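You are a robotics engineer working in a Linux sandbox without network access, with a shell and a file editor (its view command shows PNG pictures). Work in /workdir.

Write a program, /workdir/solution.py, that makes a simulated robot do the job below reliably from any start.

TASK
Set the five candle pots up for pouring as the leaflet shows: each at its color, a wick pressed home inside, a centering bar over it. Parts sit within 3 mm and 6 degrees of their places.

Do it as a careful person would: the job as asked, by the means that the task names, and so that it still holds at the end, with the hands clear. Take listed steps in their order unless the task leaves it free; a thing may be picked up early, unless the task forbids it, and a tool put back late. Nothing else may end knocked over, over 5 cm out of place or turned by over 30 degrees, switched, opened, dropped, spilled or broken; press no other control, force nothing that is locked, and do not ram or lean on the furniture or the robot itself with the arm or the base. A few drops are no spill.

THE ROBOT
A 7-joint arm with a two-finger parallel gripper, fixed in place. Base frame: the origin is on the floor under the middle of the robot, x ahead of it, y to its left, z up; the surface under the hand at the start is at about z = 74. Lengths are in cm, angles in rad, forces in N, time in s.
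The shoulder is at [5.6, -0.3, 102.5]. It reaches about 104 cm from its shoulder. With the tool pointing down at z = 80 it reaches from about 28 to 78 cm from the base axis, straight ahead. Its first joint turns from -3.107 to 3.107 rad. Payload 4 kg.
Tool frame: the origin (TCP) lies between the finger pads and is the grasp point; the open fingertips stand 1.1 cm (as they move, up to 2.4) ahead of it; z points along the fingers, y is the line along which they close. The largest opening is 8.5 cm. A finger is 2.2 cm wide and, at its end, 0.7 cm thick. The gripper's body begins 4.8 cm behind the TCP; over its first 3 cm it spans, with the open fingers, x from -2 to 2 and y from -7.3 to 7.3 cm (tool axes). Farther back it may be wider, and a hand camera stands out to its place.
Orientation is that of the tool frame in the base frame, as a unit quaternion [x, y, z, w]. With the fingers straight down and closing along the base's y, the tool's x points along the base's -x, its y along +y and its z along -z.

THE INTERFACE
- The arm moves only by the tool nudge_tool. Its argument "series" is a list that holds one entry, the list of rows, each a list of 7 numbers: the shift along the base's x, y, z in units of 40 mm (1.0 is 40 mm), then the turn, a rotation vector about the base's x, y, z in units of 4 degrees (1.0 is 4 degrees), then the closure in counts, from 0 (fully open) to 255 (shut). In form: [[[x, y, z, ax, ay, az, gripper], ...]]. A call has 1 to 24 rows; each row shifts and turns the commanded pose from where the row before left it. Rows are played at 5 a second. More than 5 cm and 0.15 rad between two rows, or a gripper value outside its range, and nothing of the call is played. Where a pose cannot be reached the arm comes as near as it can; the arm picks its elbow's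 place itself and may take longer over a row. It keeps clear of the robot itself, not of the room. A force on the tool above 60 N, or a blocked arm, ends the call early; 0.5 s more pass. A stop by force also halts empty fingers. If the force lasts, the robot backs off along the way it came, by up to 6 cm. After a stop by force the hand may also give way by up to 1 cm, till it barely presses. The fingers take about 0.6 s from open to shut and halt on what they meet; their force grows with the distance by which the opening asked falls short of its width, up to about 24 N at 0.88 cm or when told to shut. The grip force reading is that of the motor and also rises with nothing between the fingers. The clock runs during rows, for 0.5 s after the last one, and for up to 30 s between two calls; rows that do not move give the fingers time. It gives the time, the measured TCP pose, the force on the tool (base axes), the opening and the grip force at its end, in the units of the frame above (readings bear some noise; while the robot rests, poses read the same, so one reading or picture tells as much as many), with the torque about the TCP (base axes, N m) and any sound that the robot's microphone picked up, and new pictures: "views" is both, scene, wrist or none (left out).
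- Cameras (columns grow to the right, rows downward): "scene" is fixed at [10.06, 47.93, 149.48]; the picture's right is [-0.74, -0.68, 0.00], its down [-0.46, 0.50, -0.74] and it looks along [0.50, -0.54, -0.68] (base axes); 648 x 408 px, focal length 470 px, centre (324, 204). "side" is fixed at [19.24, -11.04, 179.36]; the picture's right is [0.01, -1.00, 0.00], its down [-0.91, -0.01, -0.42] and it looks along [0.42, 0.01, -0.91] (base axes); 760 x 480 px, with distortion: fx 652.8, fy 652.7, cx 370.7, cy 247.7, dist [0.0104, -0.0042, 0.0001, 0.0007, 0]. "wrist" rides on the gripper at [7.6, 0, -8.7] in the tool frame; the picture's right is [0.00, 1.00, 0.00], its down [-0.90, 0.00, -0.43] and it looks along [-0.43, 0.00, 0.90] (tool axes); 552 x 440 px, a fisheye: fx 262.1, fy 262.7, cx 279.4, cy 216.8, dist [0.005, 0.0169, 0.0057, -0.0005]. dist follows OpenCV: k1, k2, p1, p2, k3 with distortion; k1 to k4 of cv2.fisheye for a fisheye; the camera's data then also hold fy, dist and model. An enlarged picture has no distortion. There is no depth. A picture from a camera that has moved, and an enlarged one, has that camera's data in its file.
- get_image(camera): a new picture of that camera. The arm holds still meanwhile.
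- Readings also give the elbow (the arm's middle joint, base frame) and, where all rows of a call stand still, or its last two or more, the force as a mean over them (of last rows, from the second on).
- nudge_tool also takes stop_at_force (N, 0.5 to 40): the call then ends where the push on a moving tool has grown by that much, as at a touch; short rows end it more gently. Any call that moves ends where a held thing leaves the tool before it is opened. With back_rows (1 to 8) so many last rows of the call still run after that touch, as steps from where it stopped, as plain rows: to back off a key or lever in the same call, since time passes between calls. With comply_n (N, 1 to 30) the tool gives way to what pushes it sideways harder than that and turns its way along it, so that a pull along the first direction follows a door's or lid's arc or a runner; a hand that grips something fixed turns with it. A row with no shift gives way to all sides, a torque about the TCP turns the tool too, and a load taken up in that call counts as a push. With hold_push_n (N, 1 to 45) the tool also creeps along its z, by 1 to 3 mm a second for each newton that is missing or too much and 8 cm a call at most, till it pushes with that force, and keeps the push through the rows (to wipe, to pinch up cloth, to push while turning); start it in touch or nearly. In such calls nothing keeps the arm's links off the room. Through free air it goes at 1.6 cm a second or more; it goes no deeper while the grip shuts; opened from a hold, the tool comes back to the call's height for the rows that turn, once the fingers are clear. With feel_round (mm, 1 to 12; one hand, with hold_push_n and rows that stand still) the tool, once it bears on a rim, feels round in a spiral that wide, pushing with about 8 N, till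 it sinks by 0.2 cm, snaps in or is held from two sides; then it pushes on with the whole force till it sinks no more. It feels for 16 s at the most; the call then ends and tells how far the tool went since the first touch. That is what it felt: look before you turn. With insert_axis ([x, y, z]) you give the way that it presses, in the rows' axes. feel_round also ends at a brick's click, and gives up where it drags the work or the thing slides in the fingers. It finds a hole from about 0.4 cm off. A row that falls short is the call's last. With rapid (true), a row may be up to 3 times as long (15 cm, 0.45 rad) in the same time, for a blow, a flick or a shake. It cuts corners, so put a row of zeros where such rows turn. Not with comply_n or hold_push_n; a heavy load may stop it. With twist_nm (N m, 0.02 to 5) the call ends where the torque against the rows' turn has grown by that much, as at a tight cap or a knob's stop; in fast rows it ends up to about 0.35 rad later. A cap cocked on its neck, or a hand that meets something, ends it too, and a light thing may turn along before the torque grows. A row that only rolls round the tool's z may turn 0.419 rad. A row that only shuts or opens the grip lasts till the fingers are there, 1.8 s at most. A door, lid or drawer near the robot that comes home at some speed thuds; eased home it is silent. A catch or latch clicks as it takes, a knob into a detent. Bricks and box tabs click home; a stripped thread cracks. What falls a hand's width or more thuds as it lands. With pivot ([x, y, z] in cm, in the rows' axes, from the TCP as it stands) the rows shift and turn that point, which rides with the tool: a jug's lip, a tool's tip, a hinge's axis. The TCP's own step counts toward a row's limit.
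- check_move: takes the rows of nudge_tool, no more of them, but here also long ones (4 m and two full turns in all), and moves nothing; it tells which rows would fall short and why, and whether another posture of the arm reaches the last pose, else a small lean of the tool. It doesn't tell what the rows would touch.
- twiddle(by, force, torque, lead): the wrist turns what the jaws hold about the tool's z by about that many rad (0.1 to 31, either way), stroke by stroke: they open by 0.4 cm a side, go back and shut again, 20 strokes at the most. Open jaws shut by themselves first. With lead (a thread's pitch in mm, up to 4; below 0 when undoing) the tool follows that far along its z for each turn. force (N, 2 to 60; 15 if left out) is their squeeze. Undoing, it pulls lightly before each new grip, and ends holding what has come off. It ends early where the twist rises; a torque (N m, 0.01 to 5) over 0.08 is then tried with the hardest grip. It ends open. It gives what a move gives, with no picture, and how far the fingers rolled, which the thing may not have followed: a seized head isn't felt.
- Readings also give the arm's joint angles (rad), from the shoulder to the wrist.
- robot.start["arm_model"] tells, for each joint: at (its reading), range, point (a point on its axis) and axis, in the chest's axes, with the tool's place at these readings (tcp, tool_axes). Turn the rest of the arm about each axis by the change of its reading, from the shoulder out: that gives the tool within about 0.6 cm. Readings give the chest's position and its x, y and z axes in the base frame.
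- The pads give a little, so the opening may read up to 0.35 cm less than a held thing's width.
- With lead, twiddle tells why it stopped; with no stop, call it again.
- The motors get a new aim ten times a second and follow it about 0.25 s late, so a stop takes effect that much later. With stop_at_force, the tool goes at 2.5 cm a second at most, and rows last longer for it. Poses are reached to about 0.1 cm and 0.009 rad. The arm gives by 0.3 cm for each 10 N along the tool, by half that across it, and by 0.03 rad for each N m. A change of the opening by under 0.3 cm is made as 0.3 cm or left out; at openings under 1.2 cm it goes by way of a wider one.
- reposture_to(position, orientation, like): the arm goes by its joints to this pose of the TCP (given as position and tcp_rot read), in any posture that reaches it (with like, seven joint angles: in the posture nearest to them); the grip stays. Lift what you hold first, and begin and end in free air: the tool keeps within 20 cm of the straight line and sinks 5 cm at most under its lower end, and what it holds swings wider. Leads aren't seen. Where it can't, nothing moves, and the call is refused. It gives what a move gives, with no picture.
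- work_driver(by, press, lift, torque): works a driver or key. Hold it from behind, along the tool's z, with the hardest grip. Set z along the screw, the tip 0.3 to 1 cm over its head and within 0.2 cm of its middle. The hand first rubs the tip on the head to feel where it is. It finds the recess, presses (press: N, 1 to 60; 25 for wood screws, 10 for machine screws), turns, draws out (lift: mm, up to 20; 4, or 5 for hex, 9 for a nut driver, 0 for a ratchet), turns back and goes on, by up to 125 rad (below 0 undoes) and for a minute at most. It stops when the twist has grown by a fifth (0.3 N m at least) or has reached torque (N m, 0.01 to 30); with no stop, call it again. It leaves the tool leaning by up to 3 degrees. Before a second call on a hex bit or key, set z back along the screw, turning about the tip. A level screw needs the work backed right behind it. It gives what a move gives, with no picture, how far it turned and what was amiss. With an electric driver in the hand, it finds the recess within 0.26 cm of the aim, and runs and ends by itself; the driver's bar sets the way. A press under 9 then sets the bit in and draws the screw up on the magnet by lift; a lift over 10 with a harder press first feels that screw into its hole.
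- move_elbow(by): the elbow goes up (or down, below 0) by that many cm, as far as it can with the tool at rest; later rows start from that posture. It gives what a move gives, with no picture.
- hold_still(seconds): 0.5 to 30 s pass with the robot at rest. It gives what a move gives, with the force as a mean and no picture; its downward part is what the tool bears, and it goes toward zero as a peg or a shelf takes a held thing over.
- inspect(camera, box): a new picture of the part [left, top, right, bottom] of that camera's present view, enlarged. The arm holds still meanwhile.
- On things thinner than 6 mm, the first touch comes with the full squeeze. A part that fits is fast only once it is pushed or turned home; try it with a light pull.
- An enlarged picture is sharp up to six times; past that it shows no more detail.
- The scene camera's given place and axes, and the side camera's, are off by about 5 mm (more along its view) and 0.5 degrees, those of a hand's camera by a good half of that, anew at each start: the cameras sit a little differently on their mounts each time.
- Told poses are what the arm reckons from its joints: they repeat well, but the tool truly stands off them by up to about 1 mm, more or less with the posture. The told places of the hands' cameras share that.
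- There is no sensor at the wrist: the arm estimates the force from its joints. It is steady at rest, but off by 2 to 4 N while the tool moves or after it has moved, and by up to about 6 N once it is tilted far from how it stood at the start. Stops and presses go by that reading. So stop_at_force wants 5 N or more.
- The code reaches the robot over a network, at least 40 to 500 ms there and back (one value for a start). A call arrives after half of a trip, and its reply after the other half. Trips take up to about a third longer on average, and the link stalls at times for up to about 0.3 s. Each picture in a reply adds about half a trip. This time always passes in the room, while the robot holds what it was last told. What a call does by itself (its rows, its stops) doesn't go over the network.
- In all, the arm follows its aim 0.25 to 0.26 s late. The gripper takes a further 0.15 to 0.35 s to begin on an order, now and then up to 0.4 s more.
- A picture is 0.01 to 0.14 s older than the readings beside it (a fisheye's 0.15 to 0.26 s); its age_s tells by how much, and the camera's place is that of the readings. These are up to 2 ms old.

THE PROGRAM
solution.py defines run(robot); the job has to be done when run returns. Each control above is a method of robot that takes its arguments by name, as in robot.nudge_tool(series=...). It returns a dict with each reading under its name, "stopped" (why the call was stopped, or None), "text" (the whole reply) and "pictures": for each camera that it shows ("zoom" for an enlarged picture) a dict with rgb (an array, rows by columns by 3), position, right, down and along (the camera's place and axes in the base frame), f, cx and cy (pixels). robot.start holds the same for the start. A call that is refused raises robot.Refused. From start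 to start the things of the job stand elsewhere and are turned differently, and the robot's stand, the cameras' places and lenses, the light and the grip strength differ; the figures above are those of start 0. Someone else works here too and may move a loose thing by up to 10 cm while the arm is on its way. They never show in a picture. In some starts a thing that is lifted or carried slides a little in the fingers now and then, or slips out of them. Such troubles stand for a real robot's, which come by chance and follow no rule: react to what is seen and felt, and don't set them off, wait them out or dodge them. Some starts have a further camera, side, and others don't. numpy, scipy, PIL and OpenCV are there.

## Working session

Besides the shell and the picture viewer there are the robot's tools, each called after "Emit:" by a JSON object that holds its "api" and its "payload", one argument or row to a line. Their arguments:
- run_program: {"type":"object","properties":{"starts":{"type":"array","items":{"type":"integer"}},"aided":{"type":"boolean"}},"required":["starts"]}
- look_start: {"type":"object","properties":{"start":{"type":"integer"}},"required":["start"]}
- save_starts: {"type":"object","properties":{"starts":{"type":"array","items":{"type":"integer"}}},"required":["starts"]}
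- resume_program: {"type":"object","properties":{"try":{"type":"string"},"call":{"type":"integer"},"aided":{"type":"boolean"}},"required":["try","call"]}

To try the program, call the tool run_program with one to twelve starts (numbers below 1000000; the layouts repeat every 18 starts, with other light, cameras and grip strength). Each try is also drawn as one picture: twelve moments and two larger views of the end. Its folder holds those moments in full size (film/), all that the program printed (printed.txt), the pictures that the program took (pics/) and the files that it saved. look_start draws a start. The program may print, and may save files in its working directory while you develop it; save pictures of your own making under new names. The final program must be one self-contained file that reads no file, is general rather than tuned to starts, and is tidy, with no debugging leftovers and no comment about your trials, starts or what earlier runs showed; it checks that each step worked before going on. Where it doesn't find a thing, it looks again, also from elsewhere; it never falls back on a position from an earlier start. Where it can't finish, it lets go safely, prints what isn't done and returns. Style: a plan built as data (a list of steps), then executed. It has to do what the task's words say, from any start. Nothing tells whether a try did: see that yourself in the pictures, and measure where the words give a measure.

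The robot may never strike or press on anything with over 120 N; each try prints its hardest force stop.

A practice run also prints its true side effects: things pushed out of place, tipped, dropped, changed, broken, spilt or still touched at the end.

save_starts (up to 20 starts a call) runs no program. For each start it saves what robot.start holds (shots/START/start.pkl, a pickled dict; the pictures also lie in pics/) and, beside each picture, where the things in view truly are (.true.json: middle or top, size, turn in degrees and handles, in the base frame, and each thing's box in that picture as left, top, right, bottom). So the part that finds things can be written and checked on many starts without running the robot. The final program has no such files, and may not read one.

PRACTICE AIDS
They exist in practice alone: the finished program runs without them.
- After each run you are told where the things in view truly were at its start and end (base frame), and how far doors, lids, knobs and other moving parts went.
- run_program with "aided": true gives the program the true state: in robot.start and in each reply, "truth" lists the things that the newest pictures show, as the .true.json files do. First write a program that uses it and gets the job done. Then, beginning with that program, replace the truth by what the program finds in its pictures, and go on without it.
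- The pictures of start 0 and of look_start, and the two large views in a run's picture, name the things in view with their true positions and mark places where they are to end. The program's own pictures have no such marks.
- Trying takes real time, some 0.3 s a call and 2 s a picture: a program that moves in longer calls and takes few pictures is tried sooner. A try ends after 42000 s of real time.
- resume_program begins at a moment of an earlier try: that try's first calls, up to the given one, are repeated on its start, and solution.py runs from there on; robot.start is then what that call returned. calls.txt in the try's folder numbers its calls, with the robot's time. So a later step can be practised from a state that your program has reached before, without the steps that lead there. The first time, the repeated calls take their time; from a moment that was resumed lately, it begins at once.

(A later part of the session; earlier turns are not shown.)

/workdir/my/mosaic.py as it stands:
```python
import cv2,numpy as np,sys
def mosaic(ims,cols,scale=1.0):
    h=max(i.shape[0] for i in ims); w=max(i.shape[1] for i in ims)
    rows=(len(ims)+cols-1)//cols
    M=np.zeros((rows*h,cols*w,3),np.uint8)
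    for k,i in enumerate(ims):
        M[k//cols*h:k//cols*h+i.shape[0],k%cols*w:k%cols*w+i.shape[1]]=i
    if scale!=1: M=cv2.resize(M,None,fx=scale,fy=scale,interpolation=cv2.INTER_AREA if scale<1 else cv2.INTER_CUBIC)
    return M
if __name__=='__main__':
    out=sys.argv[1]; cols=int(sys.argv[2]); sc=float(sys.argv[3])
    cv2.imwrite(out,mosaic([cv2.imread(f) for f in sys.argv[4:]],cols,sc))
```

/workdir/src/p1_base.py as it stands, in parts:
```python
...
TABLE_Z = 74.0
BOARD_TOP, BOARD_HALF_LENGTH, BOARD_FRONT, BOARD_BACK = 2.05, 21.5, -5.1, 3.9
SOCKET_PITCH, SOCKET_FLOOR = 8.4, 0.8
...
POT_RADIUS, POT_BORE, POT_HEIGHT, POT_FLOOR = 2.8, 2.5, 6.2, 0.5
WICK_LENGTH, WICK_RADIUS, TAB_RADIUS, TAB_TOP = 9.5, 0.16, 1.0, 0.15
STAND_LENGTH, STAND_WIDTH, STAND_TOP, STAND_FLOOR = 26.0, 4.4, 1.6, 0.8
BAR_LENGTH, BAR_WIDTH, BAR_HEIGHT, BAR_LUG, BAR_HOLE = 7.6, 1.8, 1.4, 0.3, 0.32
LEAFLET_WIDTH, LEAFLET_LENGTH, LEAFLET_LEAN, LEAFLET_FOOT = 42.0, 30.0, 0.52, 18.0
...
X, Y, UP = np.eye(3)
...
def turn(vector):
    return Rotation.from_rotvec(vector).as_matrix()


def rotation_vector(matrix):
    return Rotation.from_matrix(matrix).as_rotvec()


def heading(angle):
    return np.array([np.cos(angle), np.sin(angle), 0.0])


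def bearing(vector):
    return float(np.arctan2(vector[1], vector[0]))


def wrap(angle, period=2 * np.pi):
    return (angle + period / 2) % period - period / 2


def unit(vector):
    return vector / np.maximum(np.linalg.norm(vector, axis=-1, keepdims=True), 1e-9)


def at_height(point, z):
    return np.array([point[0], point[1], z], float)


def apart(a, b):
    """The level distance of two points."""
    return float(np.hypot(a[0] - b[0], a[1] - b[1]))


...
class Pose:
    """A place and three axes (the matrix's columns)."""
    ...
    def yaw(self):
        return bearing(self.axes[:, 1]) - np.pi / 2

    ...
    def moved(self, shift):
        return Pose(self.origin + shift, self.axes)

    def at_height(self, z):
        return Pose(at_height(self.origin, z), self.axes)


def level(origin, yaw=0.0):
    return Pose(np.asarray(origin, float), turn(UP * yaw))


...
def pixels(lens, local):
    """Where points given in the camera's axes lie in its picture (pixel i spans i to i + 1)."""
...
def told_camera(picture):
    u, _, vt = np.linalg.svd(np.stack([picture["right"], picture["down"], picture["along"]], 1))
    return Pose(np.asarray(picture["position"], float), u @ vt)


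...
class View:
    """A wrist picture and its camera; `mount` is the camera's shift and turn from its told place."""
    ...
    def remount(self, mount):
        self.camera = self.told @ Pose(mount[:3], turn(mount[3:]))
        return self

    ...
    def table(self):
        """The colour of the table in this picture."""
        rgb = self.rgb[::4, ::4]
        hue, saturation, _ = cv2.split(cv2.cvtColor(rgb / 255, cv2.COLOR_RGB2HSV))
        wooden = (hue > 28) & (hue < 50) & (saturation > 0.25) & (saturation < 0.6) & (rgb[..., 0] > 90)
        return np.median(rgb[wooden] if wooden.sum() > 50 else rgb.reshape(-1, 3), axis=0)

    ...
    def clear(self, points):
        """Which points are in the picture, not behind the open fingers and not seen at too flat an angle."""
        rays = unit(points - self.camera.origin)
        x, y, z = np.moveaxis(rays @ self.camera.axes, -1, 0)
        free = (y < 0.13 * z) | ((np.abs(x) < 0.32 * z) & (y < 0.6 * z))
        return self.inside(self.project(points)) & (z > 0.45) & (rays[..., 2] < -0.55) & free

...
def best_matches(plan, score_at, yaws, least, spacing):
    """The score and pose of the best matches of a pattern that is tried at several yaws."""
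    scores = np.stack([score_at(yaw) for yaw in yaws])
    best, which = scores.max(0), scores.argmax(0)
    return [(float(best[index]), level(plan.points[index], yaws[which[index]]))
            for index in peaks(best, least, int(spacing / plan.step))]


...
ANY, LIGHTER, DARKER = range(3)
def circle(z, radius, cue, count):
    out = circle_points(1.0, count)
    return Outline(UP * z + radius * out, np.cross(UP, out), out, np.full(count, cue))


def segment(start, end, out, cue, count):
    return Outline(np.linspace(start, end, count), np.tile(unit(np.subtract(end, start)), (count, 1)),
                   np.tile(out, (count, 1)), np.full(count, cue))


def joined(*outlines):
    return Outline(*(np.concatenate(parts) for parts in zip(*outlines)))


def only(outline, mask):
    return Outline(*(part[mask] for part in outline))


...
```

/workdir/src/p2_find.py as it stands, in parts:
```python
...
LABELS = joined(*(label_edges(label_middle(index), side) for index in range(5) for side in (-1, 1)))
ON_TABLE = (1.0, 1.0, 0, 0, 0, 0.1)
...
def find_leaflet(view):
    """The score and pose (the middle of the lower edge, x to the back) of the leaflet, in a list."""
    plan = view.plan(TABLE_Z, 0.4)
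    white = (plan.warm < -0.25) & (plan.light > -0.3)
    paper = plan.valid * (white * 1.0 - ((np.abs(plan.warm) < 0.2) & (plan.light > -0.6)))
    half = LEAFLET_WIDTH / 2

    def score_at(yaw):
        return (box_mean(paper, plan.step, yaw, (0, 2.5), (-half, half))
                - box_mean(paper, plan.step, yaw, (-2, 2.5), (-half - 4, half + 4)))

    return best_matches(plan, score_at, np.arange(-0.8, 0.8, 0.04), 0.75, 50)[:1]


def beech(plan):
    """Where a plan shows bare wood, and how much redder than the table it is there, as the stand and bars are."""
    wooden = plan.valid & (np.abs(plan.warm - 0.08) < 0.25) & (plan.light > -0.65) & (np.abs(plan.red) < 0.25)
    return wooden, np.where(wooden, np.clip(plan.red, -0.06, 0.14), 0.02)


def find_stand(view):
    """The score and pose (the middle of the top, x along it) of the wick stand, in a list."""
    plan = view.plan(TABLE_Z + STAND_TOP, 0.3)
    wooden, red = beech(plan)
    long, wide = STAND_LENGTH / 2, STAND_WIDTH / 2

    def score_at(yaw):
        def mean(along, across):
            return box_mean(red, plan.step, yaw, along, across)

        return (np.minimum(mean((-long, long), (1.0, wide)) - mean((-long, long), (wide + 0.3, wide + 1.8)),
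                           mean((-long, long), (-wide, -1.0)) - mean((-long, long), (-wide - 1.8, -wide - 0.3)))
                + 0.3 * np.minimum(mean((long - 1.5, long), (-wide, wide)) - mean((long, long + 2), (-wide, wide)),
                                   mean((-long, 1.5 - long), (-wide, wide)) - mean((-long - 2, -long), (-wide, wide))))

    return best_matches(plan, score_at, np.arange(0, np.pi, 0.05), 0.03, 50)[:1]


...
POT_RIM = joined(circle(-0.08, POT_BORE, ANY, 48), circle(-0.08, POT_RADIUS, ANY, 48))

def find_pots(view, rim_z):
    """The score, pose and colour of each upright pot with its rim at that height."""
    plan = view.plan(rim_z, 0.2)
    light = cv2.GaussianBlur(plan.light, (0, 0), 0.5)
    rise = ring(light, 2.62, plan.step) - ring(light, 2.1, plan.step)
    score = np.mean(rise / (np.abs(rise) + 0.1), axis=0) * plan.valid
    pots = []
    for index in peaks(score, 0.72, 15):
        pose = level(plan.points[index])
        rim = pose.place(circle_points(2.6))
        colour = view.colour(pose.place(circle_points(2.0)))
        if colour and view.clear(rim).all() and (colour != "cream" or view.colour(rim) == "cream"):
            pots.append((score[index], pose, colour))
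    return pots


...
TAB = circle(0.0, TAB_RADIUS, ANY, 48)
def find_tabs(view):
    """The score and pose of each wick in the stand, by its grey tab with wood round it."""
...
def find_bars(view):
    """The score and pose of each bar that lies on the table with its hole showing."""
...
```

```bash
cd /workdir && python - <<'E'
import sys; sys.path.insert(0,'my')
from data import *
S=pickle.load(open('shots/0/start.pkl','rb')); print(S.keys()); print(S['arm_model'])
for s in range(18):
    S=pickle.load(open(f'shots/{s}/start.pkl','rb')); print(s,S['chest position'],S['position'],S['arm_model']['joints'][0]['point'] if isinstance(S['arm_model'],dict) and 'joints' in S['arm_model'] else '', end=' | ')
print()
L=pickle.load(open('runs/006_start0/log.pkl','rb'))
for i in (4,11,12,13,14,22): print({k:v for k,v in L[i]['read'].items() if k in('stopped','position','force','heard','width','finger_force')})
E
tail -32 runs/006_start0/calls.txt | cut -c1-220
```

```text
dict_keys(['stopped', 'text', 'time_s', 'position', 'tcp_rot', 'force', 'moment', 'width', 'finger_force', 'joint angles', 'elbow', 'chest position', 'chest axes', 'pictures', 'arm_model'])
{'at': [-0.9615, 0.27454, 0.01553, 1.48545, -0.00559, 1.3823, -2.16386], 'range': [[-3.05433, 3.05433], [-2.19911, 2.19911], [-3.05433, 3.05433], [0.03491, 2.53073], [-3.05433, 3.05433], [-2.04204, 2.04204], [-3.05433, 3.05433]], 'point': [[6.0, 0.0, -12.84], [5.56, -0.31, 0.0], [8.3, -5.35, 20.25], [12.09, -9.67, 40.5], [24.07, -26.28, 36.58], [29.9, -34.9, 34.59], [29.93, -34.87, 17.84]], 'axis': [[0.0, 0.0, 1.0], [0.8201, 0.5723, 0.0], [-0.1551, 0.2223, -0.9626], [0.8285, 0.5599, -0.0042], [-0.5493, 0.8142, 0.188], [0.8291, 0.5591, 0.0013], [-0.0007, -0.0012, 1.0]], 'slides': [False, False, False, False, False, False, False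], 'tcp': [29.94, -34.85, 3.64], 'tool_axes': [[-1.0, -0.0003, -0.0007], [-0.0003, 1.0, 0.0012], [0.0007, 0.0012, -1.0]]}
0 [-0.0, -0.0, 102.48] [29.94, -34.87, 106.11]  | 1 [-0.01, -0.01, 102.47] [45.92, -29.09, 98.45]  | 2 [-0.0, -0.0, 102.47] [46.64, -27.98, 102.53]  | 3 [-0.01, -0.01, 102.46] [30.4, -34.48, 107.93]  | 4 [0.0, -0.01, 102.47] [43.78, -14.08, 105.52]  | 5 [-0.0, 0.01, 102.48] [36.82, -27.24, 107.02]  | 6 [0.02, 0.01, 102.48] [46.61, 1.06, 102.78]  | 7 [-0.0, 0.0, 102.48] [47.76, 25.97, 104.45]  | 8 [-0.01, 0.01, 102.47] [34.42, -30.51, 105.07]  | 9 [-0.0, -0.01, 102.48] [38.93, 24.84, 107.3]  | 10 [-0.0, 0.01, 102.49] [30.91, -34.07, 105.48]  | 11 [-0.01, -0.0, 102.47] [49.29, 22.96, 98.79]  | 12 [0.02, 0.01, 102.48] [45.14, -30.26, 103.08]  | 13 [-0.0, 0.01, 102.5] [46.02, 0.73, 103.08]  | 14 [0.02, 0.01, 102.48] [51.67, -6.39, 99.9]  | 15 [-0.02, 0.0, 102.46] [42.39, -17.78, 106.47]  | 16 [-0.01, 0.01, 102.49] [53.63, -1.69, 103.15]  | 17 [0.0, 0.0, 102.47] [45.48, -6.85, 108.11]  | 
{'stopped': "stopped in row 10: the force on the tool changed by as much as was asked; the commanded pose now lies on the row's line, as far along as the tool got", 'position': [59.58, -7.83, 80.04], 'force': [-0.4, -1.1, 1.7], 'width': 5.56, 'finger_force': 24.2}
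{'stopped': None, 'position': [59.63, -7.69, 84.62], 'force': [1.0, -2.1, 4.5], 'width': 0.32, 'finger_force': 19.2}
{'stopped': None, 'position': [59.67, -7.71, 84.61], 'force': [0.5, -1.7, 6.0], 'width': 0.32, 'finger_force': 19.0}
{'stopped': None, 'position': [59.68, -7.73, 84.6], 'force': [0.6, -1.7, 9.4], 'width': 0.32, 'finger_force': 18.9}
{'stopped': None, 'position': [59.58, -7.81, 84.45], 'force': [0.5, -2.4, 8.9], 'width': 0.32, 'finger_force': 19.2, 'heard': 'snap'}
{'stopped': "stopped in row 19: the force on the tool changed by as much as was asked; the commanded pose now lies on the row's line, as far along as the tool got", 'position': [59.54, -7.7, 83.21], 'force': [0.2, -1.4, 0.8], 'width': 1.81, 'finger_force': 23.9}
30 40.0 s inspect
31 41.3 s nudge_tool
32 41.5 s inspect
33 42.9 s nudge_tool
34 43.0 s inspect
35 44.4 s nudge_tool
36 44.6 s inspect
37 45.9 s nudge_tool
38 46.1 s inspect
39 47.5 s nudge_tool
40 47.6 s inspect
41 49.0 s nudge_tool
42 49.1 s inspect
43 50.5 s nudge_tool
44 50.7 s inspect
45 53.2 s nudge_tool
46 54.9 s nudge_tool
47 55.1 s inspect
48 57.5 s nudge_tool
49 58.9 s nudge_tool
50 60.2 s nudge_tool
51 62.3 s nudge_tool
52 63.8 s nudge_tool
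53 63.9 s inspect
54 66.3 s nudge_tool
55 67.2 s nudge_tool
56 67.3 s inspect
57 72.0 s nudge_tool
58 72.1 s inspect
59 74.1 s nudge_tool
60 75.8 s nudge_tool
61 75.9 s inspect
```

```bash
cd /workdir && python - <<'E'
s=open('src/p1_base.py').read()
s=s.replace("return bearing(self.axes[:, 1]) - np.pi / 2","return bearing(self.axes[:, 0])")
open('src/p1_base.py','w').write(s)
s=open('src/p2_find.py').read()
s=s.replace('''    plan = view.plan(TABLE_Z + STAND_TOP, 0.3)
    wooden, red = beech(plan)''','''    plan = view.plan(TABLE_Z + STAND_TOP, 0.4)
    _, red = beech(plan)''')
s=s.replace('''    return best_matches(plan, score_at, np.arange(0, np.pi, 0.05), 0.03, 50)[:1]''','''    return [(score, pose) for score, pose in best_matches(plan, score_at, np.arange(0, np.pi, 0.06), 0.038, 50)
            if view.clear(pose.place([(-long - 1) * X, (long + 1) * X])).all()]''')
s=s.replace('''    return best_matches(plan, score_at, np.arange(-0.8, 0.8, 0.04), 0.75, 50)[:1]''','''    return [(score, pose) for score, pose in best_matches(plan, score_at, np.arange(-0.8, 0.8, 0.04), 0.8, 50)
            if view.clear(pose.place([(-half - 1) * Y, (half + 1) * Y])).all()]''')
s=s.replace('''def find_pots(view, rim_z):
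    """The score, pose and colour of each upright pot with its rim at that height."""
    plan = view.plan(rim_z, 0.2)''','''def pot_outline(view, pose):
    """The rim, the two sides, and the part of the foot that faces the camera."""
    eye = pose.local(view.camera.origin)
    facing = np.arccos(min(POT_RADIUS / apart(eye, UP), 1.0))
    if facing < 0.8:
        return POT_RIM
    foot = circle(0.08 - POT_HEIGHT, POT_RADIUS, ANY, 96)
    sides = [heading(bearing(eye) + side * facing) for side in (-1, 1)]
    return joined(POT_RIM, only(foot, foot.normals @ heading(bearing(eye)) > np.cos(facing)),
                  *(segment(POT_RADIUS * out - 3.0 * UP, POT_RADIUS * out - 5.8 * UP, out, ANY, 8) for out in sides))


def find_pots(view):
    """The score, pose and colour of each pot that stands on the table."""
    plan = view.plan(TABLE_Z + POT_HEIGHT, 0.2)''')
open('src/p2_find.py','w').write(s)
E
cat > src/p3_arm.py <<'E'


# ---------------------------------------------------------------- the arm

SHOULDER, UPPER_ARM, FOREARM, WRIST_TO_TCP = np.array([6.0, 0.0, 102.5]), 42.08, 31.43, 30.95
REACH, FULL_OPENING, PAD_HALF_WIDTH = 72.2, 8.53, 1.1


class Mishap(Exception):
    """Something did not go as it should; the step can be tried again."""


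def hand(origin, yaw, tilt=0.0):
    """The tool pointing down with its camera towards yaw, the fingers then tilted that way; they close level."""
    return Pose(np.asarray(origin, float), turn(UP * yaw) @ turn(-Y * tilt) @ np.diag([1.0, -1.0, -1.0]))


def azimuth(point):
    return bearing(point - SHOULDER)


def twist(tool):
    """How far the camera's side of the hand is turned from facing away from the robot."""
    return wrap(tool.yaw - azimuth(tool.origin))


def wrist(tool):
    return tool.place(-WRIST_TO_TCP * UP) - SHOULDER


def reachable(tool):
    return 30.0 < np.linalg.norm(wrist(tool)) < REACH


def posture(tool):
    """The joint angles, elbow up, for a tool that points down."""
    reach = wrist(tool)
    elbow = np.arccos((reach @ reach - UPPER_ARM ** 2 - FOREARM ** 2) / (2 * UPPER_ARM * FOREARM))
    lift = (np.arctan2(np.hypot(*reach[:2]), reach[2])
            - np.arctan2(FOREARM * np.sin(elbow), UPPER_ARM + FOREARM * np.cos(elbow)))
    return [float(angle) for angle in (bearing(reach), lift, 0, elbow, 0, np.pi - lift - elbow, twist(tool))]


def fingertips(opening):
    """How far the fingertips stand ahead of the TCP."""
    return np.sqrt(5.7 ** 2 - (opening / 2 - 0.62) ** 2) - 3.33


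def between(start, end, stride, eased=False):
    """Poses along the straight way to `end`, at most a stride apart; the wrist turns within its range."""
    swing = twist(end) + azimuth(end.origin) - twist(start) - azimuth(start.origin)
    rest = rotation_vector(turn(-UP * swing) @ end.axes @ start.axes.T)
    shift = end.origin - start.origin
    count = max(np.linalg.norm(shift) / stride, (abs(swing) + np.linalg.norm(rest)) / 0.13, 1e-3)
    shares = np.linspace(0, 1, int(np.ceil(count * (1.5 if eased else 1.0))) + 1)[1:]
    return [Pose(start.origin + share * shift, turn(UP * swing * share) @ turn(rest * share) @ start.axes)
            for share in (shares ** 2 * (3 - 2 * shares) if eased else shares)]


class Arm:
    """The robot's controls, with the pose that it was last told (`aim`) and the camera's calibration."""

    def __init__(self, robot):
        self.robot, self.reading = robot, robot.start
        self.aim, self.opening, self.heard = self.tool, FULL_OPENING, ""
        self.lens = robot.start["pictures"]["wrist"]
        self.camera = self.tool.inverse @ told_camera(self.lens)
        self.mount = np.zeros(6)

    @property
    def tool(self):
        return Pose(np.array(self.reading["position"], float), Rotation.from_quat(self.reading["tcp_rot"]).as_matrix())

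    @property
    def width(self):
        return self.reading["width"]

    def take_posture(self, tool):
        self.reading = self.robot.reposture_to(position=tool.origin.tolist(), like=posture(tool),
                                               orientation=Rotation.from_matrix(tool.axes).as_quat().tolist())
        self.aim = self.tool if self.reading["stopped"] else tool

    def play(self, poses, **options):
        """Plays a row for each pose; gives the reason if the robot stopped short."""
        closure = float(np.clip(255 * (1 - self.opening / FULL_OPENING), 0, 255))
        for first in range(0, len(poses), 24):
            rows = []
            for pose in poses[first:first + 24]:
                rows.append([*((pose.origin - self.aim.origin) / 4).tolist(),
                             *(np.degrees(rotation_vector(pose.axes @ self.aim.axes.T)) / 4).tolist(), closure])
                self.aim = pose
            self.reading = self.robot.nudge_tool(series=[rows], **options)
            self.heard += str(self.reading.get("heard") or "")
            if self.reading["stopped"]:
                return self.reading["stopped"]
        return None

    def move(self, *waypoints, stride=4.0):
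        """Moves through free air."""
        poses = [self.aim]
        for waypoint in waypoints:
            poses += between(poses[-1], waypoint, stride, eased=True)
        stopped = self.play(poses[1:] + poses[-1:])
        if stopped or np.linalg.norm(self.tool.origin - self.aim.origin) > 0.5:
            self.aim = self.tool
            raise Mishap(stopped or "the arm fell short")

    def lower(self, z, stride, force):
        """Goes straight down to z, or until the tool meets that much force; tells whether it did."""
        stopped = self.play(between(self.aim, self.aim.at_height(z), stride), stop_at_force=force)
        if stopped:
            self.aim = self.aim.at_height(self.tool.origin[2])
            if "force" not in stopped:
                raise Mishap(stopped)
        return bool(stopped)

    def align(self, point, target):
        """Shifts the tool until a point that rides with it is at the target, as exactly as the arm can."""
        for _ in range(3):
            error = target - self.tool.place(point)
            if np.abs(error[:2]).max() < 0.045 and abs(error[2]) < 0.1:
                return
            self.move(self.aim.moved(error), stride=1.0)

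    def grip(self, opening):
        self.opening = opening
        self.play([self.aim] * 2)

    def view(self):
        return View(self.robot.get_image(camera="wrist")["pictures"]["wrist"], self.mount)

    def zoom(self, points):
        """An enlarged picture that holds the points."""
        uv = pixels(self.lens, (self.tool @ self.camera).local(points))
        size = np.array(self.lens["rgb"].shape[1::-1])
        middle, half = (uv.min(0) + uv.max(0)) / 2, np.maximum(np.ptp(uv, axis=0) / 2 + 14, 42)
        box = np.concatenate([np.maximum(middle - half, 0), np.minimum(middle + half, size)])
        return View(self.robot.inspect(camera="wrist", box=box.tolist())["pictures"]["zoom"], self.mount)


# ---------------------------------------------------------------- the parts and the room

class Solid(namedtuple("Solid", "pose low high round", defaults=[False])):
    """A box between two corners in a pose's axes, or the cylinder round its z axis."""

    def distance(self, points):
        local = self.pose.local(points)
        gaps = np.maximum(self.low - local, local - self.high)
        if self.round:
            gaps[..., :2] = np.hypot(local[..., :1], local[..., 1:2]) - self.high[0]
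            gaps[..., 1] = np.minimum(gaps[..., 1], 0)
        return np.linalg.norm(np.maximum(gaps, 0), axis=-1) + np.minimum(gaps.max(-1), 0)

    def skin(self, spacing=1.2):
        """Points all over its surface."""
        ticks = [np.linspace(a, b, int(np.ceil((b - a) / spacing)) + 1) for a, b in zip(self.low, self.high)]
        points = np.stack(np.meshgrid(*ticks), -1).reshape(-1, 3)
        points = points[((points == self.low) | (points == self.high)).any(1)]
        if self.round:
            points[:, :2] = unit(points[:, :2]) * np.abs(points[:, :2]).max(1, keepdims=True)
        return self.pose.place(points)


def hand_skin(opening):
    """Points all over the fingers, the palm, the camera and the wrist, in the tool's axes."""
    tip, inner = fingertips(opening), opening / 2
    half = [((-PAD_HALF_WIDTH, inner, tip - 3.8), (PAD_HALF_WIDTH, inner + 0.75, tip), 0.8),
            ((-0.9, inner + 0.7, tip - 4.5), (0.9, inner + 1.7, tip - 1.2), 1.0),
            ((-2.0, inner, -5.0), (2.0, inner + 3.2, min(tip - 4.3, -3.4)), 1.4),
            ((-2.0, 0.0, -8.0), (2.0, max(inner + 3.2, 6.5), -4.8), 1.6),
            ((-6.0, 0.0, -13.0), (10.5, 2.2, -7.8), 1.8),
            ((-4.6, 0.0, -22.0), (4.6, 4.8, -8.0), 2.5)]
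    points = np.concatenate([Solid(level(np.zeros(3)), low, high).skin(spacing) for low, high, spacing in half])
    return np.concatenate([points, points * [1, -1, 1]])


# A way to take a part: how unwelcome it is, the tool's pose, the opening to come with, and the width held.
Grip = namedtuple("Grip", "cost tool opening width")


@dataclass(eq=False)
class Part:
    """A pot, wick or bar. A wick or bar that is in its place has the colour of its pot."""
    pose: Pose
    colour: str = None
    placed: bool = False


class Pot(Part):
    name, look_from, lift = "pot", 13.0, 9.0
    outline = staticmethod(pot_outline)

    def solid(self):
        return Solid(self.pose, (-POT_RADIUS, -POT_RADIUS, -POT_HEIGHT), (POT_RADIUS, POT_RADIUS, 0.0), True)

    def grips(self):
        tcp = self.pose.origin - 1.2 * UP
        return [Grip(tilt + 0.25 * abs(side), hand(tcp, azimuth(tcp) + side, tilt), 7.2, 2 * POT_RADIUS)
                for side in np.arange(-1.5, 1.6, 0.25) for tilt in np.arange(0, 1.0, 0.08)]


class Wick(Part):
    name, look_from, lift = "wick", 15.0, 7.5

    @staticmethod
    def outline(view, pose):
        return TAB

    def solid(self):
        return Solid(self.pose, (-TAB_RADIUS, -TAB_RADIUS, -TAB_TOP), (TAB_RADIUS, TAB_RADIUS, WICK_LENGTH - TAB_TOP), True)

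    def grips(self):
        tcp = self.pose.place((WICK_LENGTH - TAB_TOP - 0.3) * UP)
        return [Grip(tilt + 0.1 * abs(side), hand(tcp, azimuth(tcp) + side, tilt), 2.5, 2 * WICK_RADIUS)
                for side in np.arange(-1.5, 1.6, 0.25) for tilt in np.arange(0, 0.8, 0.04)]


class Bar(Part):
    name, look_from, lift = "bar", 11.0, 6.0
    outline = staticmethod(bar_outline)

    def solid(self):
        return Solid(self.pose, (-BAR_LENGTH / 2, -BAR_WIDTH / 2, -BAR_HEIGHT), (BAR_LENGTH / 2, BAR_WIDTH / 2, 0.0))

    def grips(self):
        """Across it, in the middle or beside it; else by its ends, which only serves to bring it nearer."""
        ways = [(0.0, 0.0, 0.0, 3.6, BAR_WIDTH), (0.3, 0.0, 0.0, 2.7, BAR_WIDTH), (0.5, 0.0, 1.2, 2.7, BAR_WIDTH),
                (0.5, 0.0, -1.2, 2.7, BAR_WIDTH), (0.75, np.pi / 2, 0.0, FULL_OPENING, BAR_LENGTH)]
        grips = []
        for cost, swing, along, opening, width in ways:
            for yaw in (self.pose.yaw + swing, self.pose.yaw + swing + np.pi):
                for tilt in np.arange(0, 0.95, 0.08):
                    lowest = fingertips(width) * np.cos(tilt) + PAD_HALF_WIDTH * np.sin(tilt)
                    pads = self.pose.place([along, 0, BAR_LUG + 0.1 - BAR_HEIGHT + lowest])
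                    tool = hand(pads - heading(yaw) * (fingertips(width) - 0.5) * np.sin(tilt) * 0.6, yaw, tilt)
                    if abs(twist(tool)) < 2.0:
                        grips.append(Grip(cost + tilt + 0.1 * abs(twist(tool)), tool, opening, width))
        return grips


class Room:
    """What is known to stand on the table."""

    def __init__(self, board, colours):
        self.board, self.colours = board, colours
        self.stand = self.leaflet = None
        self.parts = []

    def socket(self, colour):
        """The pose that the pot of a colour is to have."""
        rim = SOCKET_FLOOR + POT_HEIGHT - BOARD_TOP
        return self.board @ level([0.0, (self.colours.index(colour) - 2) * SOCKET_PITCH, rim])

    def loose(self, kind, colour=None):
        return [part for part in self.parts if isinstance(part, kind) and not part.placed and colour in (None, part.colour)]

    def placed(self, kind, colour):
        return next((part for part in self.parts if isinstance(part, kind) and part.placed and part.colour == colour), None)

    def fixtures(self):
        solids = [Solid(self.board, (BOARD_FRONT, -BOARD_HALF_LENGTH, -BOARD_TOP), (BOARD_BACK, BOARD_HALF_LENGTH, 0.0))]
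        if self.leaflet:
            half = LEAFLET_WIDTH / 2
            solids += [Solid(self.leaflet @ Pose(np.zeros(3), turn(Y * LEAFLET_LEAN)), (-0.3, -half, 0), (1.5, half, LEAFLET_LENGTH)),
                       Solid(self.leaflet, (0.0, -half, 0.0), (LEAFLET_FOOT, half, 0.5))]
        return solids

    def solids(self, but=None):
        solids = self.fixtures() + [part.solid() for part in self.parts if part is not but]
        if self.stand:
            solids.append(Solid(self.stand, (-STAND_LENGTH / 2, -STAND_WIDTH / 2, -STAND_TOP), (STAND_LENGTH / 2, STAND_WIDTH / 2, 0.0)))
        return solids

    def clearance(self, skin, poses, but=None):
        """How near points that ride with the tool come to anything, over these poses."""
        points = np.concatenate([pose.place(skin) for pose in poses])
        solids = self.solids(but)
        return min(solid.distance(points).min() for solid in solids)

    def hidden(self, view, pose):
        """Whether what seems to be a loose part is really on or behind something fixed or finished."""
        sight = np.linspace(pose.origin, view.camera.origin, 60)
        solids = self.fixtures() + [part.solid() for part in self.parts if part.placed]
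        return min(solid.distance(sight).min() for solid in solids) < 0.1

    def update(self, view):
        """Takes in what a picture shows; gives the loose parts that it does."""
        for _, self.leaflet in find_leaflet(view)[:1]:
            pass
        for _, self.stand in find_stand(view)[:1]:
            pass
        found = ([Pot(pose, colour) for _, pose, colour in find_pots(view) if not self.placed(Pot, colour)]
                 + [Wick(pose) for _, pose in find_tabs(view)] + [Bar(pose) for _, pose in find_bars(view)])
        seen = []
        for new in found:
            if self.hidden(view, new.pose):
                continue
            old = next((part for part in self.loose(type(new), new.colour)
                        if new.colour or apart(part.pose.origin, new.pose.origin) < 2.0), None)
            if old is None:
                self.parts.append(old := new)
            if old not in seen:
                old.pose = new.pose
                seen.append(old)
        return seen
E
cat > src/p4_job.py <<'E'


# ---------------------------------------------------------------- the job

SAFE_Z = TABLE_Z + 15.5
SURVEY = [(0.0, 48, 0.0), (0.6, 48, 0.0), (0.6, 66, 0.35), (0.0, 66, 0.35), (-0.6, 66, 0.35), (-0.6, 48, 0.0)]
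IN_HAND = (0.6, 0.25, 0.6, 0.01, 0.12, 0.015)


def lookout(angle, distance, tilt):
    return hand(at_height(SHOULDER + distance * heading(angle), TABLE_Z + 31), angle, tilt)


class Job:
    def __init__(self, robot):
        self.arm = Arm(robot)
        self.room = None
        self.load = self.held = self.grip = None

    # ---- looking

    def survey(self):
        self.arm.opening = FULL_OPENING
        views = []
        for place in SURVEY:
            self.arm.move(lookout(*place))
            views.append(self.arm.view())
        return views

    def get_bearings(self):
        """Finds the board, calibrates the camera on its labels, and maps the table."""
        self.arm.take_posture(lookout(*SURVEY[0]))
        views = self.survey()
        found = next(filter(None, map(find_board, views)), None)
        if not found:
            raise Mishap("the board is not in sight")
        board, colours = found
        close = []
        for y, height, swing, tilt in [(-12, 14, 0, 0), (0, 14, 0, 0), (12, 14, 0, 0), (4, 18, -1.3, 0), (-4, 18, 1.3, 0), (0, 14, 0, 0.5)]:
            self.arm.move(hand(board.place([-3.0, y, height]), board.yaw + swing, tilt))
            near = np.abs(LABELS.points[:, 1] - y) < 12
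            close.append(self.arm.zoom(board.place(LABELS.points[near])))
        board, self.arm.mount, error = calibrate(close, board)
        if error > 0.06:
            raise Mishap("the labels do not fit the pictures")
        self.room = Room(board, colours)
        for view in views:
            self.room.update(view.remount(self.arm.mount))

    def search(self):
        """Maps the loose parts anew."""
        self.arm.opening = FULL_OPENING
        self.travel(lookout(*SURVEY[0]))
        self.room.parts = [part for part in self.room.parts if part.placed]
        for view in self.survey():
            self.room.update(view)

    def measure(self, part, spread, reach, view=None, frame=np.eye(3)):
        """Corrects the pose of a part from a close picture; tells whether it is there."""
        view = view or self.arm.zoom(part.solid().skin())
        pose, borne = fit_pose(view, part.outline(view, part.pose), part.pose, spread, (reach, reach / 2, 0.12, 0.06), frame)
        if borne > 0.5:
            part.pose = pose
        return borne > 0.5

    # ---- moving

    def travel(self, goal):
        """Goes to a pose on the lowest and shortest way that passes everything."""
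        arm, room = self.arm, self.room
        start, skin, margin = arm.aim, hand_skin(max(arm.opening, arm.width)), 2.0
        lowest = max(min(start.origin[2], goal.origin[2]), SAFE_Z)
        if self.load:
            skin = np.concatenate([skin, (self.held @ self.load.pose.inverse).place(self.load.solid().skin())])
            lowest, margin = max(start.origin[2], goal.origin[2]), 1.0
        middle = between(start, goal, 1e3)
        middle = middle[len(middle) // 2].moved(0)
        half = (start.origin + goal.origin) / 2
        across = heading(bearing(goal.origin - start.origin) + np.pi / 2)
        for z in lowest + np.array([0, 2, 4, 6, 9, 12, 16]):
            for detour in (0, 6, -6, 12, -12, 18, -18):
                way = [start.at_height(max(z, start.origin[2]))]
                if detour:
                    way.append(Pose(at_height(half + detour * across, z), middle.axes))
                way.append(goal.at_height(max(z, goal.origin[2])))
                poses = way[:1] + [pose for a, b in zip(way, way[1:]) for pose in between(a, b, 1.5)]
                if all(map(reachable, poses)) and room.clearance(skin, poses, self.load) > margin:
                    arm.move(*way, goal, stride=3.0 if self.load else 4.5)
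                    return
        raise Mishap("there is no clear way")

    # ---- taking and putting down

    def choose_grip(self, parts):
        """The part and grip that cost least and have room; failing that, those with the most room."""
        options = sorted(((grip, part) for part in parts for grip in part.grips()
                          if reachable(grip.tool) and reachable(grip.tool.moved(part.lift * UP))
                          and reachable(grip.tool.at_height(TABLE_Z + part.look_from))), key=lambda option: option[0].cost)
        best, most = None, 0.15
        for grip, part in options[:150]:
            room = self.room.clearance(hand_skin(grip.opening), [grip.tool.moved(z * UP) for z in (0, 2, 4, 7)], part)
            if room > 0.8:
                return part, grip
            if room > most + 0.05:
                best, most = (part, grip), room
        if best is None:
            raise Mishap("there is no room for the fingers")
        return best

    def take(self, kind, colour=None, choose=list):
        """Finds a loose part, looks at it from close by, and closes the fingers on it."""
        arm, room = self.arm, self.room
        searched = False
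        for _ in range(8):
            if not room.loose(kind, colour):
                if searched:
                    break
                self.search()
                searched = True
                continue
            part, planned = self.choose_grip(choose(room.loose(kind, colour)))
            arm.opening = FULL_OPENING
            self.travel(planned.tool.at_height(TABLE_Z + part.look_from))
            view = arm.view()
            if part not in room.update(view):
                room.parts.remove(part)
                continue
            self.measure(part, ON_TABLE if kind is Bar else (0.5, 0.5, 0, 0, 0, 0), 0.4, view)
            _, grip = self.choose_grip([part])
            if apart(grip.tool.origin, planned.tool.origin) > 2.0:
                continue
            arm.opening = grip.opening
            arm.move(grip.tool.at_height(arm.aim.origin[2]))
            if arm.lower(grip.tool.origin[2], 0.5, 8) and arm.tool.origin[2] > grip.tool.origin[2] + 0.3:
                raise Mishap(f"the fingers met something above the {part.name}")
            arm.grip(0.0)
            if not grip.width - 0.4 < arm.width < grip.width + 0.25:
                raise Mishap(f"the fingers did not close on the {part.name}")
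            part.pose = level(part.pose.origin, self.upright_yaw(part, arm.tool))
            self.load, self.held, self.grip = part, arm.tool.inverse @ part.pose, grip
            return part
        raise Mishap(f"no {kind.name} is in sight")

    @staticmethod
    def upright_yaw(part, tool):
        return tool.yaw + np.pi / 2 * round(wrap(part.pose.yaw - tool.yaw, np.pi) / (np.pi / 2)) * isinstance(part, Bar)

    def tool_for(self, pose):
        return pose @ self.held.inverse

    def check_load(self):
        """Measures how the part lies in the fingers now; gives the picture."""
        arm, part = self.arm, self.load
        part.pose = arm.tool @ self.held
        points = part.pose.place(part.outline(self.arm_view_stub(), part.pose).points)
        view = arm.zoom(points)
        if not self.measure(part, IN_HAND, 0.6, view, arm.tool.axes):
            raise Mishap(f"the {part.name} is not where it should be in the fingers")
        self.held = arm.tool.inverse @ part.pose
        return view

    def arm_view_stub(self):
        return namedtuple("Stub", "camera")(self.arm.tool @ self.arm.camera)

    def hover(self, pose, point):
        """Holds the part at a pose, exactly so for one point of it."""
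        self.arm.move(self.tool_for(pose), stride=1.5)
        self.arm.align(self.held.place(point), pose.place(point))

    def sink(self, target, beyond, stride, force):
        """Lowers the part onto the target; gives how far above it the part is when it stops."""
        arm = self.arm

        def above():
            return (arm.tool @ self.held).origin[2] - target.origin[2]

        arm.lower(arm.aim.origin[2] - above() - beyond, stride, force)
        return above()

    def let_go(self, rise):
        arm, part = self.arm, self.load
        part.pose = arm.tool @ self.held
        arm.grip(min(self.grip.width + 1.1, FULL_OPENING))
        self.load = None
        arm.move(arm.aim.moved(rise * UP), stride=2.0)

    # ---- the steps

    def seat_pot(self, colour):
        arm, target = self.arm, self.room.socket(colour)
        pot = self.take(Pot, colour)
        arm.move(arm.aim.moved(3.2 * UP), stride=1.5)
        self.travel(self.tool_for(target.moved(2.5 * UP)))
        for _ in range(4):
            self.check_load()
            self.hover(target.moved(1.6 * UP), -POT_HEIGHT * UP)
            if self.sink(target, 0.25, 0.2, 6) < 0.5:
                break
            arm.move(self.tool_for(target.moved(2.5 * UP)), stride=1.5)
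        else:
            raise Mishap("the pot does not go into its socket")
        self.let_go(7.0)
        pot.pose = target
        if not self.measure(pot, (0.5, 0.5, 0, 0, 0, 0), 0.4) or apart(pot.pose.origin, target.origin) > 0.3:
            raise Mishap("the pot does not sit in its socket")
        pot.placed = True

    def press_wick(self, colour):
        arm, pot = self.arm, self.room.placed(Pot, colour)
        wick = self.take(Wick, choose=lambda wicks: [min(wicks, key=lambda w: self.room.board.local(w.pose.origin)[1])])
        home = level([0, 0, POT_FLOOR + TAB_TOP - POT_HEIGHT])
        arm.move(arm.aim.moved(2.0 * UP), stride=1.0)
        self.travel(self.tool_for((pot.pose @ home).moved(7.0 * UP)))
        self.check_load()
        target = pot.pose @ home
        self.hover(target.moved(7.0 * UP), np.zeros(3))
        self.hover(target.moved(0.6 * UP), np.zeros(3))
        arm.heard = ""
        self.sink(target, 0.55, 0.08, 25)
        snapped = "snap" in arm.heard
        self.let_go(5.0)
        wick.pose = target
        if not snapped:
            self.press_from_above(target)
        wick.colour, wick.placed = colour, True
        self.measure(pot, (0.3, 0.3, 0, 0, 0, 0), 0.3)

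    def press_from_above(self, target):
        arm = self.arm
        tip = target.place((WICK_LENGTH - TAB_TOP) * UP)
        arm.grip(0.0)
        finger = np.array([0.0, 0.35, fingertips(0.0)])
        arm.move(hand(tip + UP, target.yaw) @ level(-finger))
        arm.lower(arm.aim.origin[2] - 2.3, 0.1, 30)
        arm.move(arm.aim.moved(4.0 * UP))
        if "snap" not in arm.heard:
            raise Mishap("the wick did not snap home")

    def lay_bar(self, colour):
        arm, pot = self.arm, self.room.placed(Pot, colour)
        target = pot.pose.moved((BAR_HEIGHT - BAR_LUG) * UP)
        bar = self.take(Bar)
        if self.grip.width == BAR_LENGTH:
            self.set_aside()
            bar = self.take(Bar, choose=lambda bars: [bar] if bar in bars else bars)
        arm.move(arm.aim.moved(3.2 * UP), stride=1.5)
        over = target.moved(5.5 * UP)
        self.travel(self.tool_for(over))
        for _ in range(4):
            self.check_load()
            self.hover(target.moved(4.6 * UP), -BAR_HEIGHT * UP)
            if self.sink(target, 0.25, 0.25, 6) < 0.2:
                break
            arm.move(self.tool_for(over), stride=1.5)
        else:
            raise Mishap("the bar does not go over the wick")
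        self.let_go(7.0)
        if not self.measure(bar, ON_TABLE, 0.4) or apart(bar.pose.origin, target.origin) > 0.25:
            raise Mishap("the bar does not sit on its pot")
        bar.colour, bar.placed = colour, True

    def set_aside(self):
        """Puts the part in the fingers down on a free spot of the table near the robot."""
        arm, part = self.arm, self.load
        height = -part.solid().low[2]
        spots = [level(at_height(SHOULDER + distance * heading(angle), TABLE_Z + height), angle + wrap(part.pose.yaw - arm.tool.yaw))
                 for angle in np.arange(-0.8, 0.81, 0.1) for distance in (42, 48, 54, 60)]
        spots = [spot for spot in spots if spot.origin[0] > 42 and self.room.clearance(np.zeros((1, 3)), [spot], part) > 8.0]
        if not spots:
            raise Mishap("there is no free spot")
        spot = min(spots, key=lambda spot: apart(spot.origin, arm.aim.origin))
        arm.move(arm.aim.moved(3.2 * UP), stride=1.5)
        self.travel(self.tool_for(spot.moved(2.0 * UP)))
        self.sink(spot, 0.3, 0.2, 6)
        self.let_go(5.0)

    def recover(self):
        arm = self.arm
        if self.load and arm.width < self.grip.width - 0.25:
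            self.room.parts.remove(self.load)
            self.load = None
        if self.load:
            self.set_aside()
        arm.grip(min(arm.width + 1.5, FULL_OPENING))
        arm.move(arm.aim.at_height(max(arm.aim.origin[2], SAFE_Z)), stride=2.0)


Step = namedtuple("Step", "what action colour")


def make_plan(room):
    def distance(colour):
        return min((apart(pot.pose.origin, SHOULDER) for pot in room.loose(Pot, colour)), default=np.inf)

    return ([Step("pot in its socket", Job.seat_pot, colour) for colour in sorted(room.colours, key=distance)]
            + [Step("wick pressed home", Job.press_wick, colour) for colour in room.colours]
            + [Step("bar over the wick", Job.lay_bar, colour) for colour in room.colours[::-1]])


def run(robot):
    job = Job(robot)
    job.get_bearings()
    for step in make_plan(job.room):
        try:
            step.action(job, step.colour)
        except Mishap as mishap:
            print(f"Not done: {step.colour} {step.what}: {mishap}")
            return
    job.travel(lookout(*SURVEY[0]))
E
cat > my/debug_tail.py <<'E'


# ======== debug appendix (never part of the final program)
import pickle as _pk, time as _t, traceback as _tb
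_LOG=[]; _TXT=open('log.txt','w'); _ST={}
np.set_printoptions(precision=2,suppress=True,linewidth=200)
def _say(*a): print(*a,file=_TXT,flush=True)
class _Spy:
    def __init__(s,r): s.r=r; s.start=r.start; s.Refused=r.Refused; s.n=0; s.last=r.start
    def __getattr__(s,name):
        f=getattr(s.r,name)
        def g(**kw):
            s.n+=1
            try: r=f(**kw)
            except Exception as e: _say(s.n,name,'REFUSED',e); raise
            if name in('get_image','inspect'):
                p=r['pictures']['zoom' if name=='inspect' else 'wrist']; _ST['truth']=r.get('truth')
                _LOG.append(dict(tag=_ST.get('tag',''),n=s.n,pic=dict(p,rgb=cv2.imencode('.jpg',p['rgb'],[1,97])[1]),read={k:v for k,v in s.last.items() if k not in('pictures','truth','text')},truth=r.get('truth'),mount=_ST['job'].arm.mount.copy(),fits=[]))
                _say(s.n,name,'pic',len(_LOG)-1)
            else:
                s.last=r
                _say(s.n,name[:5],len(kw.get('series',[[]])[0]),{k:v for k,v in kw.items() if k in('stop_at_force','hold_push_n')} or '','t%.0f'%r['time_s'],r['position'],'F',r['force'],'w',r['width'],r.get('heard') or '',(r['stopped'] or '')[:150])
            return r
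        return g
_fit=fit_pose
def fit_pose(view,outline,guess,spread,reaches,frame=np.eye(3)):
    p,b=_fit(view,outline,guess,spread,reaches,frame)
    if len(reaches)>3:
        for e in _LOG[::-1][:1]: e['fits'].append((tuple(outline),p.origin,p.axes,b))
        tr=''
        if _ST.get('truth'):
            k={48:'tabbed'}.get(len(outline.points),'pot' if len(outline.points)>=96 and np.abs(outline.points[:,:2]).max()<3 else 'bar')
            c=[t for t in _ST['truth'] if k in t['name']]
            if c: t=min(c,key=lambda t:apart(t['centre'],p.origin)); tr=('truth',t['name'],t['centre'],t['tilt'],t['yaw'])
        _say('   fit',p.origin,'d',(p.origin-guess.origin)@frame,'rot',np.degrees(rotation_vector(p.axes@guess.axes.T))@frame,'borne %.2f'%b,*tr)
    return p,b
_cal=calibrate
def calibrate(v,b):
    r=_cal(v,b); _say('   calib',r[0].origin,'%.4f'%r[0].yaw,r[1][:3],np.degrees(r[1][3:]),'%.3f'%r[2]); return r
def _wrap(name,top):
    f=getattr(Job,name)
    def g(self,*a,**k):
        _ST['job']=self
        if top: _ST['tag']=name+' '+' '.join(x for x in a if isinstance(x,str))
        _say('==' if top else '  -',name,*[x for x in a if isinstance(x,(str,float))])
        try: r=f(self,*a,**k)
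        except Mishap as e:
            _say('!! MISHAP in',name,e)
            if top: print('MISHAP',_ST['tag'],'call',self.arm.robot.n,str(e)[:110])
            raise
        if name=='choose_grip': _say('     ',r[0].name,r[0].pose.origin,'cost %.2f twist %.2f lean %.2f open'%(r[1].cost,twist(r[1].tool),np.pi-r[1].tool.lean),r[1].opening)
        if name=='sink': _say('      above %.2f'%r)
        return r
    setattr(Job,name,g)
for _n in ('get_bearings','seat_pot','press_wick','lay_bar'): _wrap(_n,True)
for _n in ('search','choose_grip','sink','press_from_above','set_aside','recover'):
    if hasattr(Job,_n): _wrap(_n,False)
_run=run
def run(robot):
    spy=_Spy(robot); t=_t.process_time()
    try: _run(spy)
    except Exception: _tb.print_exc(file=_TXT); print(_tb.format_exc()[-600:])
    finally:
        _say('cpu %.0f'%(_t.process_time()-t)); _pk.dump(_LOG,open('log2.pkl','wb'))
E
cat > my/build.sh <<'E'
#!/bin/sh
cd /workdir
cat src/p*.py > solution.py
[ "$1" = final ] || cat my/debug_tail.py >> solution.py
python -c "import ast;ast.parse(open('/workdir/solution.py').read())" && wc -l solution.py
E
chmod +x my/build.sh; my/build.sh
```

```text
1213 solution.py
```

Emit:
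{"api": "run_program", "payload": {
  "starts": [0],
  "aided": true
}}

```text
start 0: the program ran to its end; ended at 75 s after 32 calls; force stops 0; side effects: wick pot teal is still touched; picture: runs/010_start0/film.png
truly, at the start (base frame, cm): red candle pot middle [77.6, 29.6, 77.1], turned 59.0 degrees; centering bar middle [45.1, -27.8, 74.7], turned -28.0 degrees; cream candle pot middle [67.4, 23.0, 77.1], turned 137.0 degrees; centering bar middle [52.5, -35.8, 74.7], turned -59.0 degrees; teal candle pot middle [46.2, 19.5, 77.1], turned -29.0 degrees; centering bar middle [70.2, -29.7, 74.7], turned 84.0 degrees; yellow candle pot middle [70.0, 11.3, 77.1], turned -116.0 degrees; centering bar middle [64.3, -54.3, 74.7], turned -155.0 degrees; blue candle pot middle [53.0, 29.3, 77.1], turned 149.0 degrees; centering bar middle [58.9, -46.7, 74.7], turned -176.0 degrees; tabbed wick middle [69.4, 1.0, 79.5], turned -80.0 degrees; tabbed wick middle [70.3, -4.1, 79.5], turned -80.0 degrees; tabbed wick middle [71.3, -9.2, 79.5], turned -80.0 degrees; tabbed wick middle [72.2, -14.3, 79.5], turned -80.0 degrees; tabbed wick middle [73.2, -19.4, 79.5], turned -80.0 degrees
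truly, at the end (base frame, cm): red candle pot middle [77.6, 29.6, 77.1], turned 59.0 degrees; centering bar middle [45.1, -27.8, 74.7], turned -28.0 degrees; cream candle pot middle [67.4, 23.0, 77.1], turned 137.0 degrees; centering bar middle [52.5, -35.8, 74.7], turned -59.0 degrees; teal candle pot middle [47.1, 19.1, 77.1], turned -19.0 degrees; centering bar middle [70.2, -29.7, 74.7], turned 84.0 degrees; yellow candle pot middle [70.0, 11.3, 77.1], turned -116.0 degrees; centering bar middle [64.3, -54.3, 74.7], turned -155.0 degrees; blue candle pot middle [53.0, 29.3, 77.1], turned 149.0 degrees; centering bar middle [58.9, -46.7, 74.7], turned -176.0 degrees; tabbed wick middle [69.4, 1.0, 79.5], turned -80.0 degrees; tabbed wick middle [70.3, -4.1, 79.5], turned -80.0 degrees; tabbed wick middle [71.3, -9.2, 79.5], turned -80.0 degrees; tabbed wick middle [72.2, -14.3, 79.5], turned -80.0 degrees; tabbed wick middle [73.2, -19.4, 79.5], turned -80.0 degrees; wick stand middle [71.3, -9.2, 74.8], turned -80.0 degrees
MISHAP seat_pot teal call 32 stopped in row 5: the held thing left the tool; the commanded pose is now the measured one
Not done: teal pot in its socket: stopped in row 5: the held thing left the tool; the commanded pose is now the measured one
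```

```bash
cd /workdir && cat runs/010_start0/log.txt | cut -c1-220
```

```text
== get_bearings
1 repos 0  t7 [53.95, 0.01, 104.99] F [1.3, -1.3, 0.5] w 8.53  
2 nudge 2  t8 [53.95, -0.01, 105.01] F [1.3, -1.3, 0.5] w 8.53  
3 get_image pic 0
4 nudge 12  t11 [45.55, 27.09, 105.0] F [2.0, -2.3, 0.2] w 8.53  
5 get_image pic 1
6 nudge 8  t14 [60.45, 37.28, 104.99] F [1.1, -0.9, 0.3] w 8.53  
7 get_image pic 2
8 nudge 16  t18 [71.96, 0.05, 104.97] F [0.7, -0.5, 0.9] w 8.53  
9 get_image pic 3
10 nudge 16  t22 [60.44, -37.25, 104.97] F [1.3, -0.1, 0.3] w 8.53  
11 get_image pic 4
12 nudge 8  t25 [45.62, -27.03, 105.01] F [1.5, -1.8, -1.2] w 8.53  
13 get_image pic 5
14 nudge 9  t28 [56.51, -19.93, 90.01] F [-0.4, -0.2, 1.7] w 8.53  
15 inspect pic 6
16 nudge 6  t31 [56.46, -7.88, 90.1] F [1.5, -3.2, -0.6] w 8.53  
17 inspect pic 7
18 nudge 6  t33 [56.49, 4.16, 90.11] F [0.0, -3.1, 0.0] w 8.53  
19 inspect pic 8
20 nudge 16  t37 [56.49, -3.85, 94.09] F [2.2, -0.1, -0.8] w 8.53  
21 inspect pic 9
22 nudge 24  t43 [56.48, -11.04, 94.1] F [0.3, -1.6, -0.8] w 8.53  
23 nudge 7  t45 [56.44, -11.86, 94.03] F [0.9, -1.0, -0.9] w 8.53  
24 inspect pic 10
25 nudge 22  t50 [56.43, -7.84, 90.08] F [0.5, -1.3, 0.7] w 8.53  
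26 inspect pic 11
   calib [59.59 -7.76 76.05] 0.0009 [-0.22 -0.27  0.03] [-0.1   0.06 -0.07] 0.013
== seat_pot teal
  - choose_grip
      pot [46.2  19.59 80.2 ] cost 0.00 twist 0.00 lean 0.00 open 7.2
27 nudge 15  t64 [46.16, 19.71, 86.99] F [-0.5, -0.9, -0.7] w 8.53  
28 get_image pic 12
   fit [46.12 19.68 80.2 ] d [-0.    0.02  0.  ] rot [0. 0. 0.] borne 0.81 truth teal candle pot [46.2, 19.5, 77.1] 0 -29.0
  - choose_grip
      pot [46.12 19.68 80.2 ] cost 0.00 twist 0.00 lean 0.00 open 7.2
29 nudge 2  t67 [46.11, 19.78, 87.03] F [-0.7, -2.0, -1.7] w 7.2  
30 nudge 16 {'stop_at_force': 8} t71 [46.12, 19.74, 79.02] F [-0.3, -1.9, 1.2] w 7.2  
31 nudge 2  t73 [46.1, 19.75, 79.02] F [1.1, -0.5, 0.6] w 5.47  
32 nudge 5  t75 [46.16, 19.91, 82.58] F [-1.4, 0.1, 2.6] w 2.93  stopped in row 5: the held thing left the tool; the commanded pose is now the measured one
!! MISHAP in seat_pot stopped in row 5: the held thing left the tool; the commanded pose is now the measured one
cpu 13
```

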